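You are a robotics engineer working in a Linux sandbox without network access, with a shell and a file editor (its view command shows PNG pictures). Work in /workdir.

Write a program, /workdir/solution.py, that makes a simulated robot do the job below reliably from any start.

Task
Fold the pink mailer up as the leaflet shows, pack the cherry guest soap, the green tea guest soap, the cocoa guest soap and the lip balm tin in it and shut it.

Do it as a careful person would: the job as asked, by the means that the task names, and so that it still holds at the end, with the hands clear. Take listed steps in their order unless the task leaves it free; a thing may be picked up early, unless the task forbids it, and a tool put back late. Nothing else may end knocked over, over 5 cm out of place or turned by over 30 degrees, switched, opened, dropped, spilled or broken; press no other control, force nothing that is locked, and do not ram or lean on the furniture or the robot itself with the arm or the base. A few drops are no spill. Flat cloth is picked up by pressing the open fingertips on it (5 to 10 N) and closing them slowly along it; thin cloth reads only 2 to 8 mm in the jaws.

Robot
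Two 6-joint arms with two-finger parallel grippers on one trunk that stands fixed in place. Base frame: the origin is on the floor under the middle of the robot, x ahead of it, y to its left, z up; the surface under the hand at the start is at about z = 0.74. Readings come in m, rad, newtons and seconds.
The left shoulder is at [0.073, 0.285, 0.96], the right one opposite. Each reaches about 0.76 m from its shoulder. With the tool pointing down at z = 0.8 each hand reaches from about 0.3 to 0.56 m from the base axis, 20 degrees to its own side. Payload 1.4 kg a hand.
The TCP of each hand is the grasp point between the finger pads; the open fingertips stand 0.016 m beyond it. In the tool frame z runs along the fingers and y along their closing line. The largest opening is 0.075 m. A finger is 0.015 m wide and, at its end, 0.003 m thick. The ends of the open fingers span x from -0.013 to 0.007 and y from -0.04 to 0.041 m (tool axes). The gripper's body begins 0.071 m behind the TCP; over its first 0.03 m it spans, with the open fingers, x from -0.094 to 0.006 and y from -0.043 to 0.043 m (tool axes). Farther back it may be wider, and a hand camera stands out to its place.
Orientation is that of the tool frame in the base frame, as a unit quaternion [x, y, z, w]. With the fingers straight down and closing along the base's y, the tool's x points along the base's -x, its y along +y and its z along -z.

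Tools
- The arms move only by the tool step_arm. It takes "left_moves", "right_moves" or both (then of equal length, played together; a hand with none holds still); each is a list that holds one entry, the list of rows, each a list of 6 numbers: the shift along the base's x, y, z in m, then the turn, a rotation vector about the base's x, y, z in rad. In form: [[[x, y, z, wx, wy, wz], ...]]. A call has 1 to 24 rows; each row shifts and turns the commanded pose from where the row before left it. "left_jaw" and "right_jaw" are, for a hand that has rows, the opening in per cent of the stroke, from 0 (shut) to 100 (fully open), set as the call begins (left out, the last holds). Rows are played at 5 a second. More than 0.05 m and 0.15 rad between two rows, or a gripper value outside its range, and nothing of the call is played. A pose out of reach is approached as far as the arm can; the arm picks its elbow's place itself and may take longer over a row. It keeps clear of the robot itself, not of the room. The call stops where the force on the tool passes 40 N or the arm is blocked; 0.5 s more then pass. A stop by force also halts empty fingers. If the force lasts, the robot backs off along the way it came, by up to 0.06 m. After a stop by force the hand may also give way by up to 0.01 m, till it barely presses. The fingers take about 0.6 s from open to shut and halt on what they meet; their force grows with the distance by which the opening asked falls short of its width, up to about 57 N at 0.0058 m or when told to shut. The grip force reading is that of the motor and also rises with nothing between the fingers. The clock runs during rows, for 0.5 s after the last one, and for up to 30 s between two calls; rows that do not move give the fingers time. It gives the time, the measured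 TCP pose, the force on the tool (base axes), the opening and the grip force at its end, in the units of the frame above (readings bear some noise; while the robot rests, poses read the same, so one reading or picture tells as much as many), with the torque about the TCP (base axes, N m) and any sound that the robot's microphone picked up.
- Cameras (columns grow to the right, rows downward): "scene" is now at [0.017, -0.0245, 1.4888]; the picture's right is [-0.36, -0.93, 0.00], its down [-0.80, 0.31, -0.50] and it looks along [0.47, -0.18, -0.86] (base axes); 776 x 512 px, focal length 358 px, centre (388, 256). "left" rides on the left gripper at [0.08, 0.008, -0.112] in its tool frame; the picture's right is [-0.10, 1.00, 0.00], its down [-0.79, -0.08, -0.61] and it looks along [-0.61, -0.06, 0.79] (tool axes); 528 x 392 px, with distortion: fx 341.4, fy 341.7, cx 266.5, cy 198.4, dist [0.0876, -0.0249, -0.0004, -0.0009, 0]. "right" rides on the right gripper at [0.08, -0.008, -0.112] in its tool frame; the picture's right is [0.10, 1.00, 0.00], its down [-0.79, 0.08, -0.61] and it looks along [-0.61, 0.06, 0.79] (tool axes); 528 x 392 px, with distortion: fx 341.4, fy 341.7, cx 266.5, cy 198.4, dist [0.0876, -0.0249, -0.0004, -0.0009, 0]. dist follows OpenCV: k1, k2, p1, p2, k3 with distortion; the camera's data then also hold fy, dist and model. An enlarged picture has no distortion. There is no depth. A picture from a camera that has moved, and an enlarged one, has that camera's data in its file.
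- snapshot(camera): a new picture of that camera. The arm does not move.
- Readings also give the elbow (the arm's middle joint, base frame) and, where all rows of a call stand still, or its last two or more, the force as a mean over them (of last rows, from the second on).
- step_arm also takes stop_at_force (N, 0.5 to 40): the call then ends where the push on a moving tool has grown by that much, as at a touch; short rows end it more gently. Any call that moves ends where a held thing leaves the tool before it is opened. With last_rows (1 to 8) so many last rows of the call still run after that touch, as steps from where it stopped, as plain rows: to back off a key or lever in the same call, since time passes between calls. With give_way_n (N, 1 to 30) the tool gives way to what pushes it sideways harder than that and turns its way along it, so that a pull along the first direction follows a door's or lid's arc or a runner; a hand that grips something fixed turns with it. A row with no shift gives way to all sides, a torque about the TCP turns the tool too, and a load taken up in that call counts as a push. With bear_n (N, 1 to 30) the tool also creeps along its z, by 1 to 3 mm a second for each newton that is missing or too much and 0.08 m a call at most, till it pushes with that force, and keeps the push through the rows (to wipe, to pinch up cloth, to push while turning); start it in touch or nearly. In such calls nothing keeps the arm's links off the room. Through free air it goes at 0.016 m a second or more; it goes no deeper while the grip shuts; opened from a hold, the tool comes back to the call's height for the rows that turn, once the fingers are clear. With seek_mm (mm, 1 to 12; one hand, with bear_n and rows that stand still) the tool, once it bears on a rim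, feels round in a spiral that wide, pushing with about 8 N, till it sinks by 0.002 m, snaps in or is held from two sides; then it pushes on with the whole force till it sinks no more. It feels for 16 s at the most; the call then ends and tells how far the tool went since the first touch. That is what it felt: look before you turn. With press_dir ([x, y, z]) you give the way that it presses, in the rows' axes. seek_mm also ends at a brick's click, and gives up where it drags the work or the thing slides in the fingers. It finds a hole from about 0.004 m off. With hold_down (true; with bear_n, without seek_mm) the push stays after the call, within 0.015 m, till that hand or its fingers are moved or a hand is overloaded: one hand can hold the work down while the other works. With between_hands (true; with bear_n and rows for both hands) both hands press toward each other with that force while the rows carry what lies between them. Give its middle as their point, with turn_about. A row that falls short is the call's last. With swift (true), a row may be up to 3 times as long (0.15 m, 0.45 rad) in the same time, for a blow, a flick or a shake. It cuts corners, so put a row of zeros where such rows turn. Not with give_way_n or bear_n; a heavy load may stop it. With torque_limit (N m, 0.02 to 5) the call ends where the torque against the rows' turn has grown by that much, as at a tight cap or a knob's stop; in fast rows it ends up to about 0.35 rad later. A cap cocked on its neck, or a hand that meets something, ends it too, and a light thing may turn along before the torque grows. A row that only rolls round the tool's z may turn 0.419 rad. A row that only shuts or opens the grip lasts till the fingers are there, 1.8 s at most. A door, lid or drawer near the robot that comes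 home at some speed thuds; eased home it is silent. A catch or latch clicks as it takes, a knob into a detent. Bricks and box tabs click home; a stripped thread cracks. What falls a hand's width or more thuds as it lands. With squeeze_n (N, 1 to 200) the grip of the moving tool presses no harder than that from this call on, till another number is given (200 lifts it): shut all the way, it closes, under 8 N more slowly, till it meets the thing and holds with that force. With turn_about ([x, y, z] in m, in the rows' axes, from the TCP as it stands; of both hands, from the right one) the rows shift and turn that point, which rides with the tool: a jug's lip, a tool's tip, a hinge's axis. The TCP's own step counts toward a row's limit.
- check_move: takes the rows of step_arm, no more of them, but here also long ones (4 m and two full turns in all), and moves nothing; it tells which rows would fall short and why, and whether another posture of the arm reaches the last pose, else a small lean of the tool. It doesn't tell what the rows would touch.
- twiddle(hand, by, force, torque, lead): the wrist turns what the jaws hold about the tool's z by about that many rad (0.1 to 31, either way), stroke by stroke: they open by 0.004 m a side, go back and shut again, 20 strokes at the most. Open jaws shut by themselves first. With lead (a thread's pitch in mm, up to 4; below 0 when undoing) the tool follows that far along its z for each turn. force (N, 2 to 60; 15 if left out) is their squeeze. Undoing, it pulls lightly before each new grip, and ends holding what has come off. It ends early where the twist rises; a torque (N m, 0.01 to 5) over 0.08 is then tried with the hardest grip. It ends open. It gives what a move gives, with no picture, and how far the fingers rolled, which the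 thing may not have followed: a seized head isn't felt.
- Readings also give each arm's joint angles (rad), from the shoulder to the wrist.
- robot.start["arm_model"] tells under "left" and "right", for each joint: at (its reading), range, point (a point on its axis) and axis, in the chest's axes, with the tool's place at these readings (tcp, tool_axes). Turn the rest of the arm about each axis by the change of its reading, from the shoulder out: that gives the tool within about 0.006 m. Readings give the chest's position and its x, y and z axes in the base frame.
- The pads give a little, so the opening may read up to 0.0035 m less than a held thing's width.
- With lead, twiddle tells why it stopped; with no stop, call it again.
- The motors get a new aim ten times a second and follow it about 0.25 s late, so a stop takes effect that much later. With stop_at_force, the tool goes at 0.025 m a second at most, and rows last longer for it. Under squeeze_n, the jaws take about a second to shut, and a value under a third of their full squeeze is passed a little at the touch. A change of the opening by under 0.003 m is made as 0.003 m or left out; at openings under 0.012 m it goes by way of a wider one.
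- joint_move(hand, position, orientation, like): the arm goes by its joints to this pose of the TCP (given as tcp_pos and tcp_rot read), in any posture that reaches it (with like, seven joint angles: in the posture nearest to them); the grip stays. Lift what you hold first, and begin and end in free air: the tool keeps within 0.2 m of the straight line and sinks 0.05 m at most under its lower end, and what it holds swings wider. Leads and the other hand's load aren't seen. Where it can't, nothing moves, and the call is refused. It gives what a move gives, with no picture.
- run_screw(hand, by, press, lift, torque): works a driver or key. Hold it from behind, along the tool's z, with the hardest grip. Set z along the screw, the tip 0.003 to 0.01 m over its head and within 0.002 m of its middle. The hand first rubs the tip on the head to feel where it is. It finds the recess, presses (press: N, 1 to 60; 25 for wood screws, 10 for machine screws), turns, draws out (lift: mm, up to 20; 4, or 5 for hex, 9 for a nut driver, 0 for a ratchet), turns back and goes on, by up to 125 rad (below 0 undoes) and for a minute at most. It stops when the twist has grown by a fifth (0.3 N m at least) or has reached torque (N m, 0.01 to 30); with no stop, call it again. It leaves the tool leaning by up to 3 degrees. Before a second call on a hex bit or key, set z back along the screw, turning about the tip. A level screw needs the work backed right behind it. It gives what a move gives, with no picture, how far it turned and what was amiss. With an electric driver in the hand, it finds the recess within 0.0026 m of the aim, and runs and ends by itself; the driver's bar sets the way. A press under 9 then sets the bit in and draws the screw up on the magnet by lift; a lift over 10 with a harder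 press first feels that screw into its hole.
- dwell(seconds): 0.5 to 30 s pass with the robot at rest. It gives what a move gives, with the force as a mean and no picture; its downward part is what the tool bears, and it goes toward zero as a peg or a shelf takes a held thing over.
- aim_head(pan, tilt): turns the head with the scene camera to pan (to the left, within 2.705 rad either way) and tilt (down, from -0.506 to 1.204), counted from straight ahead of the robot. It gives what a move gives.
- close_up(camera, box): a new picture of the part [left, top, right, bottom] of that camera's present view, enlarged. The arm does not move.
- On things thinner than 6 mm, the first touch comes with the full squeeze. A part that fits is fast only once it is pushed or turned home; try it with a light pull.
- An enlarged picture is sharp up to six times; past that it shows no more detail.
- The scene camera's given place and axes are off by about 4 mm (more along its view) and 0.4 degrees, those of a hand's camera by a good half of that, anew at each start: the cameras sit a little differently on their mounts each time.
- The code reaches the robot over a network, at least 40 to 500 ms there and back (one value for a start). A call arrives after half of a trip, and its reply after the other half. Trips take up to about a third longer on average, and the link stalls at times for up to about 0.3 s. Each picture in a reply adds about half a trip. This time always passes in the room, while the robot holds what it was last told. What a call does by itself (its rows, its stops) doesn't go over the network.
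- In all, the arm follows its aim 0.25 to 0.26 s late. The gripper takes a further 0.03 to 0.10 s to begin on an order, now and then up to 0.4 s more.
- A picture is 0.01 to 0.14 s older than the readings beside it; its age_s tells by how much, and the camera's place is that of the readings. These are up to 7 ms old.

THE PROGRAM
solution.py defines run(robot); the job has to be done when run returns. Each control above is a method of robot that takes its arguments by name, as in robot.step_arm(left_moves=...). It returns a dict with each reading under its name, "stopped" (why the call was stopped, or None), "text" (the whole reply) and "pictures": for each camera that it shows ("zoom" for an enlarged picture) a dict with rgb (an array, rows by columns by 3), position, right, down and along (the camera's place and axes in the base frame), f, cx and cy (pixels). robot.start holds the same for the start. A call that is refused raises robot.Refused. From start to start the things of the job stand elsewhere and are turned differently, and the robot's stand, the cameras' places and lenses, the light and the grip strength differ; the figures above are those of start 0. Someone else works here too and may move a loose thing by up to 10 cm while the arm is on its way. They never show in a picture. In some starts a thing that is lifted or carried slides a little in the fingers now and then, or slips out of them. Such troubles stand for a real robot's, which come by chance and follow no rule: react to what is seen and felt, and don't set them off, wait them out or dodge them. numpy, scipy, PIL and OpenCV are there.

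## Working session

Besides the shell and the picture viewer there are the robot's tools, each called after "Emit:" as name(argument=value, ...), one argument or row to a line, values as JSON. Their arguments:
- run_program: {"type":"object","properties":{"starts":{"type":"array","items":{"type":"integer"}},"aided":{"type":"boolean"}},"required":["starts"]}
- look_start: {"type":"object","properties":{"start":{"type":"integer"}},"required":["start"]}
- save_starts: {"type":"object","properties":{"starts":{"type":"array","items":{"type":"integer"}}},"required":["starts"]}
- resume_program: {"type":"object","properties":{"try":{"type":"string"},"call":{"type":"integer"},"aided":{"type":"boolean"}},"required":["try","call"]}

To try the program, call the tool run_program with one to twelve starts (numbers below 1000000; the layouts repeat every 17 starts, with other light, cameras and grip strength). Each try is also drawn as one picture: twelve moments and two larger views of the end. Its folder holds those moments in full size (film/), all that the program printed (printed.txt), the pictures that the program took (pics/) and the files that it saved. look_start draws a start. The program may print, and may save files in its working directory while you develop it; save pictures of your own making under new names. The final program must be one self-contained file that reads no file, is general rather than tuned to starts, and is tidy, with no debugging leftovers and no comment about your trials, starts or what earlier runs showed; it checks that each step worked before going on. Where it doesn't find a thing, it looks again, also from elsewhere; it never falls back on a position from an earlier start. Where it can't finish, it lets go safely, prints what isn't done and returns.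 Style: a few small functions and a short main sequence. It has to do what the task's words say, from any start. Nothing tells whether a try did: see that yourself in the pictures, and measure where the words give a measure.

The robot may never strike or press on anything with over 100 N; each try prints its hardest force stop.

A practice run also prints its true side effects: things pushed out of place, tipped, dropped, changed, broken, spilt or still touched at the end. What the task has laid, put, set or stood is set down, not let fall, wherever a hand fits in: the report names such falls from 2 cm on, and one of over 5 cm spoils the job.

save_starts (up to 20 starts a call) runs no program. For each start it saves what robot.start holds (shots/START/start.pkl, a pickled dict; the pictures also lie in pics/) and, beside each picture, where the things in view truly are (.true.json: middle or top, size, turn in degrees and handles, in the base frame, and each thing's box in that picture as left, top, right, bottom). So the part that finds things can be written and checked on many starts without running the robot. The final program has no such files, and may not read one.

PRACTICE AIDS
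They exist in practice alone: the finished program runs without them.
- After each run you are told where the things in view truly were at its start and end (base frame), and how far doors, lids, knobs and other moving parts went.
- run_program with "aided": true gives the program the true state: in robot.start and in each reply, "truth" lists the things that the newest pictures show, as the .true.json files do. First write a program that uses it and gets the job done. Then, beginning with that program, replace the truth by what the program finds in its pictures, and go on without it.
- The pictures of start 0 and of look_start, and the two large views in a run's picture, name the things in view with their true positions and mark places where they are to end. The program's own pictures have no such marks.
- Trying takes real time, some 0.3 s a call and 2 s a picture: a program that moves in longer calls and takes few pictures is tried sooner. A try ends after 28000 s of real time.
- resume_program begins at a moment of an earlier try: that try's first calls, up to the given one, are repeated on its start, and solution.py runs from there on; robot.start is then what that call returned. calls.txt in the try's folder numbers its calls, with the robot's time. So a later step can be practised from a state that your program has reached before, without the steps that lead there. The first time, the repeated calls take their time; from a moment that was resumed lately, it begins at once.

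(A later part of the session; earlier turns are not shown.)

```bash
cd /workdir; ls; wc -l src/*.py
```

```text
G.pkl
G2.pkl
cal_1.pkl
cal_14.pkl
calfit.py
caltest.py
dev.py
ed.py
exp.py
fitbody.py
fitcol.py
fitcol2.py
gdata.py
geo.py
last.sh
lay.py
mock.py
mocksum.sh
mont.py
off.py
offcal.py
old
pics
runs
shots
solution.py
src
start0
states.pkl
stiff.py
stiff2.py
stiff3.py
sum.sh
t.py
t1.py
tab.py
topview.py
vis.py
  102 src/a_math.py
  134 src/b_arm.py
   60 src/c_card.py
  156 src/d_eye.py
  274 src/e_rig.py
  172 src/f_sight.py
  158 src/g_moves.py
  144 src/h_walls.py
  152 src/i_sides.py
  121 src/j_goods.py
   95 src/k_lid.py
   14 src/z_main.py
 1582 total
```

```bash
cd /workdir; cat src/a_math.py src/b_arm.py src/c_card.py
```

```text
import re
from collections import namedtuple

import cv2
import numpy as np
from scipy.optimize import least_squares
from scipy.spatial.transform import Rotation

X, Y, Z = np.eye(3)
ZERO = np.zeros(3)
SIDE = {"left": 1, "right": -1}
OTHER = {"left": "right", "right": "left"}
TABLE = 740.0


def spin(v):
    return cv2.Rodrigues(np.asarray(v, float))[0]


def rot(axis, degrees):
    return spin(np.asarray(axis, float) / np.linalg.norm(axis) * np.radians(degrees))


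def turns(axis, angle):
    """Rotation matrices about a coordinate axis, for an array of angles in rad."""
    R = np.zeros(np.shape(angle) + (3, 3))
    i, j = (axis + 1) % 3, (axis + 2) % 3
    R[..., axis, axis] = 1
    R[..., i, i] = R[..., j, j] = np.cos(angle)
    R[..., j, i] = np.sin(angle)
    R[..., i, j] = -R[..., j, i]
    return R


def pose(p, R=np.eye(3)):
    T = np.zeros(np.broadcast_shapes(np.shape(p)[:-1], np.shape(R)[:-2]) + (4, 4))
    T[..., :3, :3], T[..., :3, 3], T[..., 3, 3] = R, p, 1
    return T


def inv(T):
    return pose(-T[:3, :3].T @ T[:3, 3], T[:3, :3].T)


def apply(T, p):
    shift = T[..., None, :3, 3] if T.ndim > 2 else T[:3, 3]
    return np.asarray(p, float) @ np.swapaxes(T[..., :3, :3], -1, -2) + shift


def about(point, R):
    """The turn R about a point."""
    return pose(point - R @ np.asarray(point, float), R)


def gap(A, B):
    """The shift and the rotation vector that lead from one pose to another."""
    return np.r_[B[:3, 3] - A[:3, 3], Rotation.from_matrix(B[:3, :3] @ A[:3, :3].T).as_rotvec()]


def norm(v):
    return np.linalg.norm(v, axis=-1)


def unit(v):
    return v / np.maximum(norm(v), 1e-9)[..., None]


def nudge(x):
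    """The pose for a shift and a rotation vector."""
    return pose(x[:3], spin(x[3:6]))


def slide(x, y, degrees):
    """Poses for shifts along the table and turns about the vertical."""
    return pose(np.stack(np.broadcast_arrays(x, y, 0.0), -1), turns(2, np.radians(degrees)))


def grid(*axes):
    return np.stack(np.meshgrid(*axes, indexing="ij"), -1).reshape(-1, len(axes))


def between(A, B, count):
    """So many poses on the straight way from A, the last of them B."""
    d = gap(A, B)
    return np.array([pose(A[:3, 3] + f * d[:3], spin(f * d[3:]) @ A[:3, :3]) for f in np.linspace(0, 1, count + 1)[1:]])


def azimuth(v):
    return np.degrees(np.arctan2(v[..., 1], v[..., 0]))


def ramp(x, low, high):
    return np.clip((x - low) / (high - low), 0, 1)


class Trouble(Exception):
    pass


def require(condition, complaint):
    if not condition:
        raise Trouble(complaint)


# The arms. The working point of a hand is the middle between its fingertips.
DOWN = np.diag([-1.0, 1.0, -1.0])
UPPER, FORE, CRANK, WRIST = 263.93, 245.0, 60.06, 74.73
TIP, TCP = np.array([44.0, 0.0, 181.56]), pose([0, 0, -16.0])
LOW = np.array([-2.583, -1.536, 0.5, -1.536, -1.536, -2.059])
HIGH = np.array([3.019, 2.059, 3.054, 1.536, 1.536, 2.059])
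STIFFNESS = np.array([80, 80, 80, 10, 10, 10]) * 1000.0
FRICTION = np.radians([0.3, 0.8, 0.5, 0.5, 0.4, 0.3])
SHELF = np.array([[-1000, -440, 795], [162, 440, 860]])

# Spheres that cover an arm: link (6 hand, 3 wrist, 2 forearm), x, y, z, radius, and whether it rides on a finger.
# Those with a y have a twin on the other side.
BALLS = [(6, 0, 1, -5, 5, 1), (6, -1, 2, -15, 7, 1), (6, -4, 2, -26, 9, 1), (6, -17, 2, -26, 6, 1), (6, -3, 3, -42, 9, 1),
         (6, -16, 3, -42, 9, 1), (6, -30, 3, -40, 7, 1), (6, -4, 6, -60, 11, 1), (6, -24, 6, -60, 11, 1),
         (6, -46, 6, -58, 10, 1), (6, -6, 10, -80, 13, 1), (6, -35, 10, -78, 13, 1), (6, -62, 10, -76, 13, 1),
         (6, -85, 12, -79, 13, 1), (6, -10, 30, -100, 15, 0), (6, -44, 30, -100, 15, 0), (6, -82, 30, -101, 15, 0),
         (6, -10, 0, -100, 15, 0), (6, -84, 0, -111, 20, 0), (6, -44, 0, -134, 31, 0), (6, -45, 0, -177, 33, 0),
         (6, 84, 0, -137, 20, 0), (6, 45, 0, -140, 10, 0), (6, 10, 0, -140, 10, 0),
         (3, -73, 0, 78, 30, 0), (3, -71, 0, 51, 30, 0), (3, -5, 0, 4, 49, 0),
         (2, -60, 0, 195, 38, 0), (2, -60, 0, 135, 37, 0), (2, -60, 0, 75, 40, 0)]
BALLS = np.array(BALLS + [(k, x, -y, z, r, -f) for k, x, y, z, r, f in BALLS if y], float)
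RADII = BALLS[:, 4]
AT_TIP = (BALLS[:, 0] == 6) & (BALLS[:, 3] > -30)


def shoulder(hand):
    return np.array([60.0, 300.0 * SIDE[hand], 960.0])


def chain(hand, q):
    """The frames of the six joints and of the fingertips, for an array of joint angles."""
    s = SIDE[hand]
    steps = ((shoulder(hand), 2, -s), (20 * X, 1, 1), (UPPER * Z, 1, 1), ([-CRANK, 0, FORE], 1, 1),
             (WRIST * Z, 0, -s), (0 * Z, 2, -s))
    frames = [np.eye(4)]
    for k, (link, axis, sign) in enumerate(steps):
        frames.append(frames[-1] @ pose(link, turns(axis, sign * q[..., k])))
    return frames[1:] + [frames[-1] @ pose(TIP)]


def joints(hand, T):
    """The joint angles for an array of fingertip poses; out of reach, the elbow's angle falls under its range."""
    s, R = SIDE[hand], T[..., :3, :3]
    w = T[..., :3, 3] - R @ TIP - shoulder(hand)
    yaw = np.arctan2(w[..., 1], w[..., 0])
    R = turns(2, -yaw) @ R
    pitch = np.arctan2(R[..., 0, 2], R[..., 2, 2]) % (2 * np.pi)
    R = turns(1, -pitch) @ R
    r, z = norm(w[..., :2]) - 20 - WRIST * np.sin(pitch), w[..., 2] - WRIST * np.cos(pitch)
    fore = np.hypot(FORE, CRANK)
    c = (r * r + z * z - UPPER ** 2 - fore ** 2) / (2 * UPPER * fore)
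    bend = np.arccos(np.clip(c, -1, 1))
    q2 = np.arctan2(r, z) - np.arctan2(fore * np.sin(bend), UPPER + fore * np.cos(bend))
    q3 = bend + np.arctan2(CRANK, FORE) - np.maximum(c - 1, 0) * 10
    return np.stack([-s * yaw, q2, q3, pitch - q2 - q3, -s * np.arctan2(-R[..., 1, 2], R[..., 2, 2]),
                     -s * np.arctan2(-R[..., 0, 1], R[..., 0, 0])], -1)


def jacobian(hand, q, point=ZERO):
    """How a point of the hand shifts (three columns) and the hand turns (three more) with each joint."""
    frames, s = np.stack(chain(hand, q), -3), SIDE[hand]
    axes = (frames[..., :6, :3, :3] @ np.array([-s * Z, Y, Y, Y, -s * X, -s * Z])[..., None])[..., 0]
    levers = frames[..., 6:, :3, :] @ [*point, 1] - frames[..., :6, :3, 3]
    return np.concatenate([np.cross(axes, levers), axes], -1)


def spheres(hand, q, opening):
    frames, local = chain(hand, q), BALLS[:, 1:4] + np.outer(BALLS[:, 5], Y) * opening / 2
    centres = np.zeros(q.shape[:-1] + (len(BALLS), 3), np.float32)
    for k in (2, 3, 6):
        on = BALLS[:, 0] == k
        centres[..., on, :] = local[on] @ np.swapaxes(frames[k][..., :3, :3], -1, -2) + frames[k][..., None, :3, 3]
    return centres


def shelf_gap(centres):
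    to_shelf = norm(np.maximum(0, np.maximum(SHELF[0] - centres, centres - SHELF[1])))
    return (np.minimum(to_shelf, norm(abs(centres) - shoulder("left")) - 62) - RADII).min(-1)


def arm_gap(a, b):
    d = (a * a).sum(-1)[..., :, None] + (b * b).sum(-1)[..., None, :] - 2 * a @ np.swapaxes(b, -1, -2)
    return (np.sqrt(np.maximum(d, 0)) - RADII[:, None] - RADII).min((-1, -2))


class Arm:
    """One arm: its joints as read and as commanded, and the errors between what is read and what is true."""

    def __init__(self, name, reply):
        self.name, self.errors = name, np.zeros(17)
        self.read(reply)
        self.aim = self.q
        self.mount = TCP @ inv(self.tcp) @ camera_pose(reply["pictures"][name])

    def read(self, reply):
        R = Rotation.from_quat(reply[self.name + "_tcp_rot"]).as_matrix()
        self.tcp = pose(np.array(reply[self.name + "_tcp_pos"]) * 1000, R)
        self.q = joints(self.name, self.tcp @ inv(TCP))
        self.opening, self.squeeze = max(reply[self.name + "_width"] * 1000, 0), reply[self.name + "_finger_force"]

    def stand(self, errors=None):
        e = self.errors if errors is None else errors
        return pose(e[12:15]) @ about(shoulder(self.name), spin([e[15], e[16], 0]))

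    def tip(self, q=None, errors=None):
        e = self.errors if errors is None else errors
        return self.stand(e) @ chain(self.name, (self.q if q is None else q) + e[:6])[6]

    def camera(self, q=None, errors=None):
        return self.tip(q, errors) @ self.mount @ nudge((self.errors if errors is None else errors)[6:12])

    def solve(self, T):
        return joints(self.name, inv(self.stand()) @ T) - self.errors[:6]

    def balls(self, q, opening):
        return apply(self.stand(), spheres(self.name, q + self.errors[:6], opening))

    def body(self):
        """Spheres (rows of centre and radius) around the whole arm as it stands."""
        frames = chain(self.name, self.q)
        upper = np.linspace(frames[1][:3, 3], frames[2][:3, 3], 7)
        return np.r_[np.c_[self.balls(self.q, self.opening), RADII], np.c_[upper, np.full(7, 45)]]

    def leaning(self, q, force, point=ZERO, torque=ZERO, most=0.15):
        """The command that makes the soft joints rest at q while the hand pushes with this force, or as hard as it may."""
        lag = jacobian(self.name, q, point) @ np.r_[force, torque] / STIFFNESS
        return q + lag / np.maximum(abs(lag).max(-1, keepdims=True) / most, 1)

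    def push(self):
        """The force with which the fingertips push, from how far the joints trail their command."""
        J = jacobian(self.name, self.q)[:, :3]
        return np.linalg.lstsq(J / (STIFFNESS * FRICTION)[:, None], (self.aim - self.q) / FRICTION, rcond=None)[0]


# The mailer as a flat drawing: x toward the lid, y to the left, from the middle of its floor.
# A panel is given by its parent, a point on its crease, the axis about which it folds up, and its outline.
CARD = 3.0
EAR = [(67.3, 100), (67.3, 156.8), (70.5, 160), (109.8, 160), (122.7, 137), (125.5, 100)]
PANELS = {
    "base": (None, None, None, [(-64, -103.2), (-64, 103.2), (64, 103.2), (64, -103.2)]),
    "front": ("base", (-64, 0), Y, [(-64, -101.3), (-127, -101.3), (-127, -10.3), (-121.5, -9), (-118, -5.5), (-116.5, 0),
                                    (-118, 5.5), (-121.5, 9), (-127, 10.3), (-127, 101.3), (-64, 101.3)]),
    "back": ("base", (64, 0), -Y, [(64, -101.3), (64, 101.3), (127.3, 101.3), (127.3, -101.3)]),
    "lid": ("back", (127.3, 0), -Y, [(127.3, -93.7), (127.3, 93.7), (252, 93.7), (252, -93.7)]),
    "tuck": ("lid", (251, 0), -Y, [(251, -88.3), (251, 88.3), (288, 88.3), (296, 86.7), (303, 82), (307.8, 75), (309.5, 67),
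                                   (309.5, -67), (307.8, -75), (303, -82), (296, -86.7), (288, -88.3)]),
}
for _h, _s in SIDE.items():
    for _name, _parent, _v, _shape in (
            ("front_ear", "front", 99.8, [(-u, v) for u, v in EAR]),
            ("back_ear", "back", 99.8, EAR),
            ("outer", "base", 103.2, [(-64.2, 103.2), (-65.3, 110), (-65.3, 167.6), (65.3, 167.6), (65.3, 110), (64.2, 103.2)]),
            ("top", _h + "_outer", 166.4, [(-61.3, 166.4), (-61.2, 173.1), (61.2, 173.1), (61.3, 166.4)]),
            ("inner", _h + "_top", 173.1, [(-61.2, 173.1), (-58.2, 234.5), (58.2, 234.5), (61.2, 173.1)]),
            ("wing", "lid", 91.4, [(129.8, 91.4), (131, 102), (135.5, 111), (143, 120), (153, 129), (166, 138), (182, 147),
                                   (226.2, 147), (246, 91.4)])):
        PANELS[f"{_h}_{_name}"] = (_parent, (0, _s * _v), _s * X, [(u, _s * v) for u, v in _shape])


def frames(M, angles):
    """Where each panel's part of the flat drawing lies, with the creases at these angles and the floor at M;
    but for a lift of the floor, a swing about its back crease and a roll about a side crease."""
    lift, swing, roll = (angles.get(name, 0.0) for name in ("lift", "swing", "roll"))
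    M = M @ pose(lift * Z) @ about([64, 0, CARD / 2], rot(Y, swing)) @ about([0, -103 * np.sign(roll), 0], rot(X, roll))
    out = {}
    for name, (parent, at, axis, _) in PANELS.items():
        out[name] = out[parent] @ about([*at, CARD / 2], rot(axis, angles.get(name, 0.0))) if parent else M
    return out


def hull(outline, tolerance):
    return cv2.approxPolyDP(cv2.convexHull(np.float32(outline), clockwise=False), tolerance, True)[:, 0].astype(float)


def prism(outline, low, high, tolerance=2.0):
    """The bounding planes (rows of normal and offset) of a convex prism: at least eight sides, then its two faces."""
    corners = hull(outline, tolerance)
    d = np.roll(corners, -1, 0) - corners
    n = np.c_[d[:, 1], -d[:, 0]] / norm(d)[:, None]
    sides = np.c_[n, np.zeros(len(n)), -(n @ np.array(outline).T).max(1)]
    return np.r_[sides[np.arange(max(len(n), 8)) % len(n)], [[0, 0, -1, low], [0, 0, 1, -high]]]


PRISMS = {name: prism(panel[3], 0, CARD) for name, panel in PANELS.items()}


def solid_gap(centres, radii, planes):
    """The least distance between the spheres and the prisms."""
    planes = np.float32(planes).transpose(1, 0, 2)
    d = planes[..., :3] @ np.float32(centres).reshape(-1, 3).T + planes[..., 3:]
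    d = np.hypot(np.maximum(d[:8].max(0), 0), np.maximum(d[8:].max(0), 0)).min(0)
    return (d.reshape(centres.shape[:-1]) - radii).min(-1)
```

```bash
cd /workdir; cat src/e_rig.py
```

```text
class Ground:
    """What is known of the table: its front edge, and how far each cell is from anything on it and from anything tall."""
    CELLS = grid(np.arange(0, 1100, 10), np.arange(-900, 800, 10), [TABLE]).reshape(110, 170, 3)

    def __init__(self):
        self.seen, self.bare = np.zeros((2, 2, 110, 170))
        self.edge, self.distances = 0.0, np.full((2, 110, 170), 200.0)

    def add(self, view, M):
        """Takes in a view with the flat mailer at M: a place is empty if bare table shows behind it."""
        table = np.maximum(view.wood, cv2.dilate(view.cover(M, {}), np.ones((11, 11))))
        for k, height in enumerate((0, 100)):
            points = apply(inv(view.C), self.CELLS + height * Z)
            clear = (view.sample(view.clear, points) > 0.99) & (points[..., 2] > 100)
            self.seen[k] += clear
            self.bare[k] += clear & (view.sample(table, points) > 0.7)

    def settle(self):
        empty = self.bare > 0.15 * self.seen
        row = np.argmax(empty[0, :, 50:120].mean(1) > 0.5)
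        taken = np.uint8([~empty[0], ~empty[0] & ~empty[1] & (self.seen[1] > 0)])
        taken[0, :row + 2] = taken[1, :row + 20] = 0
        taken = [cv2.morphologyEx(layer, cv2.MORPH_OPEN, np.ones((size, size))) for layer, size in zip(taken, (3, 5))]
        self.edge, self.distances = 10.0 * row, 10 * np.array([cv2.distanceTransform(1 - t, cv2.DIST_L2, 5) for t in taken]) - 5

    def gap(self, points):
        """How far these points are from the things that stand about."""
        cells = np.clip(np.int32((points[..., :2] - self.CELLS[0, 0, :2]) / 10 + 0.5), 0, [109, 169])
        low, tall = np.maximum(self.distances[:, cells[..., 0], cells[..., 1]], 0)
        return np.minimum(np.hypot(low, np.maximum(points[..., 2] - TABLE - 26, 0)),
                          np.hypot(tall, np.maximum(points[..., 2] - TABLE - 330, 0)))


class Rig:
    """The robot with what it knows: the mailer's place M, its creases' angles, the table and the scene camera's place."""

    def __init__(self, robot):
        self.robot, self.reply = robot, robot.start
        self.hands = {name: Hand(self, name) for name in SIDE}
        self.M, self.angles, self.ground, self.goods = pose([400, 0, TABLE]), {}, Ground(), {}
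        self.scene = camera_pose(robot.start["pictures"]["scene"])
        self.random, self.heard, self.locked, self.packed = np.random.default_rng(0), "", [], []

    def send(self, aims, **options):
        """One call that leads each given hand through its list of joint angles, a row for each."""
        for hand, path in aims.items():
            poses = chain(hand.name, np.array([hand.aim, *path]))[6] @ TCP
            options[hand.name + "_moves"] = [[(gap(A, B) / [1000, 1000, 1000, 1, 1, 1]).tolist() for A, B in zip(poses, poses[1:])]]
        try:
            self.reply = self.robot.step_arm(**options)
        except self.robot.Refused as refusal:
            raise Trouble(f"a move was refused: {refusal}")
        self.heard += self.reply.get("heard") or ""
        stopped = self.reply["stopped"] or next((name for name in self.reply if "out of reach" in name), None)
        for hand in self.hands.values():
            hand.read(self.reply)
            hand.aim = hand.q if stopped else aims.get(hand, [hand.aim])[-1]
        return stopped

    def play(self, paths, step=30.0, turn=0.12, rest=0, patience=3, **options):
        """Leads each given hand through its joint angles in rows of at most step and turn. It goes on after a stop that only
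        tells of something leaving the fingers, and more lightly after a block: the steps check for themselves what they did."""
        rows = {hand: hand.rows(path, step, turn) for hand, path in paths.items()}
        count = max(map(len, rows.values())) + rest
        rows = {hand: np.array((r + r[-1:] * count)[:count]) for hand, r in rows.items()}
        for i in range(0, count, 24):
            left = {hand: np.array([hand.aim]) for hand in self.hands.values()}
            stopped = self.send({hand: r[i:i + 24] for hand, r in rows.items()}, **options)
            if stopped:
                row = re.search(r"row (\d+).*(left the tool|blocked)", stopped)
                require(row and patience, stopped)
                left.update({hand: r[min(i + int(row[1]), count) - 1:] for hand, r in rows.items()})
                eased = {hand: r - 0.15 * (r[0] - hand.q) * (row[2] == "blocked" and f"({hand.name}" in stopped) for hand, r in left.items()}
                return self.play(eased, step, turn, 0, patience - 1, **options)


# A key is a pose of a hand in the mailer's frame, with how it pushes there, its opening, and the creases' angles then.
Key = namedtuple("Key", "T force point torque jaw state")


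def key(p, R, force=ZERO, point=ZERO, torque=ZERO, jaw=0, **state):
    """The key that puts a point of the hand at p."""
    return Key(pose(p - R @ np.asarray(point, float), R), np.asarray(force, float), point, torque, jaw, state)


def backed(k, back=0, up=0):
    return k._replace(T=pose(up * Z) @ k.T @ pose(-back * Z), force=ZERO, torque=ZERO)


def tool(yaw, lean=0, toward=0):
    """Fingers down, turned by yaw, then leaned to point toward that azimuth."""
    return rot(rot(Z, toward) @ -Y, lean) @ rot(Z, yaw) @ DOWN


def tilt(yaw, pitch, lean=0):
    """Fingers down, turned by yaw, pitched to point toward the lid, then leaned to point away from the hand's own side."""
    return rot(X, -lean) @ rot(Y, -pitch) @ tool(yaw)


ANY_WAY = np.array([tool(yaw, lean, toward) for lean in range(0, 91, 10) for toward in range(0, 360 if lean else 1, 20)
                    for yaw in range(0, 360, 15)])
AMPLE, LEAST = np.array([14, 25, 16, 10, 22.0]), np.array([6, 15, 22, 18, 12.0])
WEIGHTS = np.array([4, 4, 3, 2, 2, 1])


def worry(room):
    """A cost for rows of the slack to the joints' ends and the gaps to shelf, laid table, mailer and other arm."""
    short = np.maximum(1 - room / AMPLE, 0)
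    return (8 * short ** 2 + 2 * short + 0.3 * np.maximum(1 - room / (2.5 * AMPLE), 0)).sum(-1)


class Hand(Arm):
    """An arm at work. Its keys and the names of side panels are told as for the left hand, and mirrored for the right."""

    def __init__(self, rig, name):
        super().__init__(name, rig.reply)
        self.rig, self.mirror = rig, np.diag([1.0, SIDE[name], 1, 1])
        self.held = self.grip = self.bearing = None
        self.radii, self.idle = RADII, False

    @property
    def mate(self):
        return self.rig.hands[OTHER[self.name]]

    def own(self, name):
        return f"{self.name}_{name}" if "left_" + name in PANELS else name

    def angles(self, state):
        own = {self.own(name): angle * (SIDE[self.name] if name == "roll" else 1) for name, angle in state.items()}
        return {**self.rig.angles, **own}

    def expect(self, **state):
        self.rig.angles = self.angles(state)

    def angle(self, name):
        return self.rig.angles.get(self.own(name), 0.0)

    def panel(self, name, **state):
        return self.mirror @ frames(np.eye(4), self.angles(state))[self.own(name)] @ self.mirror

    def local(self, T):
        return self.mirror @ inv(self.rig.M) @ T @ self.mirror

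    def place(self):
        return self.local(self.tip())

    def posture(self, T, M=None):
        return self.solve((self.rig.M if M is None else M) @ self.mirror @ T @ self.mirror)

    def command(self, k, M=None):
        S = self.mirror[:3, :3]
        W = (self.rig.M if M is None else M)[:3, :3] @ S
        return self.leaning(self.posture(k.T, M), W @ k.force, S @ k.point, W @ k.torque * SIDE[self.name])

    def room(self, q, opening, state=None, skip=(), mates=None, touching=True, aim=None):
        """For joint angles: the slack to the joints' ends (degrees) and the gaps to shelf, laid table, mailer and other arm.
        The mailer counts if a state is given; the other arm as it stands, unless its postures and openings are given.
        The robot keeps its own margin to itself, and goes by the commands for that."""
        read, true = spheres(self.name, q if aim is None else aim, opening), self.balls(q, opening)
        use = ~AT_TIP if touching else RADII > 0
        balls, radii, mate = true[..., use, :], self.radii[use], self.mate
        gaps = [np.degrees(np.minimum(q - LOW, HIGH - q).min(-1)), np.minimum(shelf_gap(read), shelf_gap(true) + 5),
                (balls[..., 2] - radii).min(-1) - TABLE, *np.full((2, *q.shape[:-1]), 99.0)]
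        if "ground" not in skip:
            gaps[2] = np.minimum(gaps[2], (self.rig.ground.gap(balls) - radii).min(-1))
        if state is not None:
            parts, skip = frames(self.rig.M, self.angles(state)), [self.own(name) for name in skip]
            gaps[3] = solid_gap(balls, radii, [PRISMS[n] @ inv(T) for n, T in parts.items() if n not in skip])
        for other, width in [(mate.q, mate.opening)] if mates is None else mates:
            gaps[4] = np.minimum(gaps[4], arm_gap(true, mate.balls(other, width)) - 8)
            gaps[4] = np.minimum(gaps[4], arm_gap(read, spheres(mate.name, mate.aim if mates is None else other, width)) - 28)
        return np.stack(gaps, -1)

    def choose(self, keys, cost=0, **options):
        """Of keys that each hold the same number of poses, those poses that leave most room; with their number and cost."""
        postures, commands = np.array([self.posture(k.T) for k in keys]), np.array([self.command(k) for k in keys])
        slack = np.minimum(np.minimum(postures, commands) - LOW, HIGH - np.maximum(postures, commands)).min((0, 2))
        cost = cost + 200 * np.maximum(abs(commands - postures).max((0, 2)) - 0.125, 0) + 100 * np.maximum(0.1 - slack, 0)
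        some = np.flatnonzero(slack >= min(slack.max(), 0.05))
        rooms = [self.room(q[some], k.jaw, k.state, aim=aim[some], **options) for q, aim, k in zip(postures, commands, keys)]
        cost = cost[some] + worry(np.min(rooms, 0))
        best = some[cost.argmin()]
        return [k._replace(T=k.T[best]) for k in keys], best, cost.min()

    def rows(self, path, step, turn):
        rows = []
        require((abs(np.clip(path, LOW, HIGH) - path) < [0.1, 0.1, 1.2, 0.1, 0.1, 0.1]).all(), f"the {self.name} hand does not reach there")
        path = np.clip(path, LOW, HIGH)
        for a, b in zip([self.aim, *path], path):
            fine = chain(self.name, np.linspace(a, b, 7))[6] @ TCP
            d = np.array([gap(A, B) for A, B in zip(fine, fine[1:])])
            rows += list(np.linspace(a, b, int(6 * max(norm(d[:, :3]).max() / step, norm(d[:, 3:]).max() / turn)) + 2)[1:])
        return rows

    def claim(self, path):
        """Sends the other hand aside if it stands idle in the way."""
        self.idle = False
        if self.mate.idle and self.room(np.array([self.aim, *path]), self.opening)[:, 4].min() < LEAST[4]:
            self.mate.park()

    def go(self, *path, jaw=None, along={}, **options):
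        self.claim(path)
        if jaw is not None:
            options[self.name + "_jaw"] = float(np.clip(jaw / 0.75, 0, 100))
        self.rig.play({self: path or [self.aim], **along}, **options)

    def do(self, *keys, keep=0, **options):
        """Goes through the keys, keeping so much of how far it now trails; the other hand, if it bears down, leans against it."""
        mate, along = self.mate, {}
        if mate.bearing is not None:
            along[mate] = [mate.leaning(mate.bearing, (self.rig.M @ self.mirror)[:3, :2] @ keys[-1].force[:2] * -0.45)]
        keys = [keys[0], *(b._replace(T=T) for a, b in zip(keys, keys[1:])
                           for T in between(a.T, b.T, int(norm(gap(a.T, b.T)[3:]) / 0.3) + 1))]
        self.go(*[self.command(k) + keep * (self.aim - self.q) for k in keys], along=along, **options)

    def bear(self, k, **options):
        """Holds the mailer down with this key from now on."""
        self.go(self.command(k), **options)
        self.bearing = self.aim

    def route(self, goal, opening):
        """A clear way through joint space, by growing a tree from either end and then cutting corners."""
        start, random, k = self.aim, self.rig.random, 0
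        ends = self.room(np.array([start, goal]), opening, {}, touching=False)

        def clear(a, b):
            q, need = np.linspace(a, b, int(norm((b - a) * WEIGHTS) / 0.1) + 2), LEAST * (1 if k < 400 else 0.5)
            for end, at in zip(ends, (start, goal)):
                need = np.minimum(need, end - 2 + 12 * norm((q - at) * WEIGHTS)[:, None])
            return (self.room(q, opening, {}, touching=False) >= need).all()

        trees, way = [[[start]], [[goal]]], [start, goal] if clear(start, goal) else None
        for k in range(1000):
            if way:
                break
            mine, theirs = trees[k % 2], trees[1 - k % 2]
            to = np.clip(start + random.random() * (goal - start) + random.normal(0, 0.2 + k % 400 / 600, 6), LOW, HIGH)
            branch = min(mine, key=lambda b: norm((b[-1] - to) * WEIGHTS))
            to = branch[-1] + (to - branch[-1]) * min(1, random.uniform(0.3, 1.5) / norm((to - branch[-1]) * WEIGHTS))
            if clear(branch[-1], to):
                mine.append(branch + [to])
                near = min(theirs, key=lambda b: norm((b[-1] - to) * WEIGHTS))
                if clear(to, near[-1]):
                    way = (mine[-1] + near[::-1])[::1 - 2 * (k % 2)]
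        require(way, f"the {self.name} hand finds no clear way")
        short = [0]
        while short[-1] < len(way) - 1:
            i = short[-1]
            short.append(next(j for j in range(len(way) - 1, i, -1) if j == i + 1 or clear(way[i], way[j])))
        return [way[i] for i in short[1:]]

    def travel(self, goal, jaw=None):
        """Goes through free air; briskly, unless it carries something."""
        pace = dict(step=75, turn=0.27, swift=True, rest=1) if self.radii is RADII else {}
        self.claim([goal])
        for q in self.route(goal, max(jaw or 0, self.opening)):
            self.go(q, jaw=jaw, **pace)

    def park(self):
        poses = pose(grid([240, 300], [350, 410], [930, 990]) * [1, SIDE[self.name], 1], tool(20 * SIDE[self.name]))
        q = self.solve(poses)
        self.travel(q[(worry(self.room(q, 75, {}, touching=False)) + 0.1 * norm(q - self.q)).argmin()])

    def withdraw(self, back=0, up=0, jaw=None):
        """Stops pushing, opens the fingers if told to, and draws back along them and upward."""
        self.held = self.bearing = None
        if jaw is not None:
            self.go(self.q)
            self.go(jaw=jaw, rest=1, squeeze_n=200)
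        T = pose(up * Z) @ self.tip() @ pose(-back * Z)
        q = self.solve(pose(np.outer([0, 0.02, 0.05, 0.1], shoulder(self.name) - T[:3, 3])) @ T)
        self.go(self.q, np.clip(q[np.argmax(q[:, 2] > LOW[2] + 0.1)], LOW, HIGH))
```

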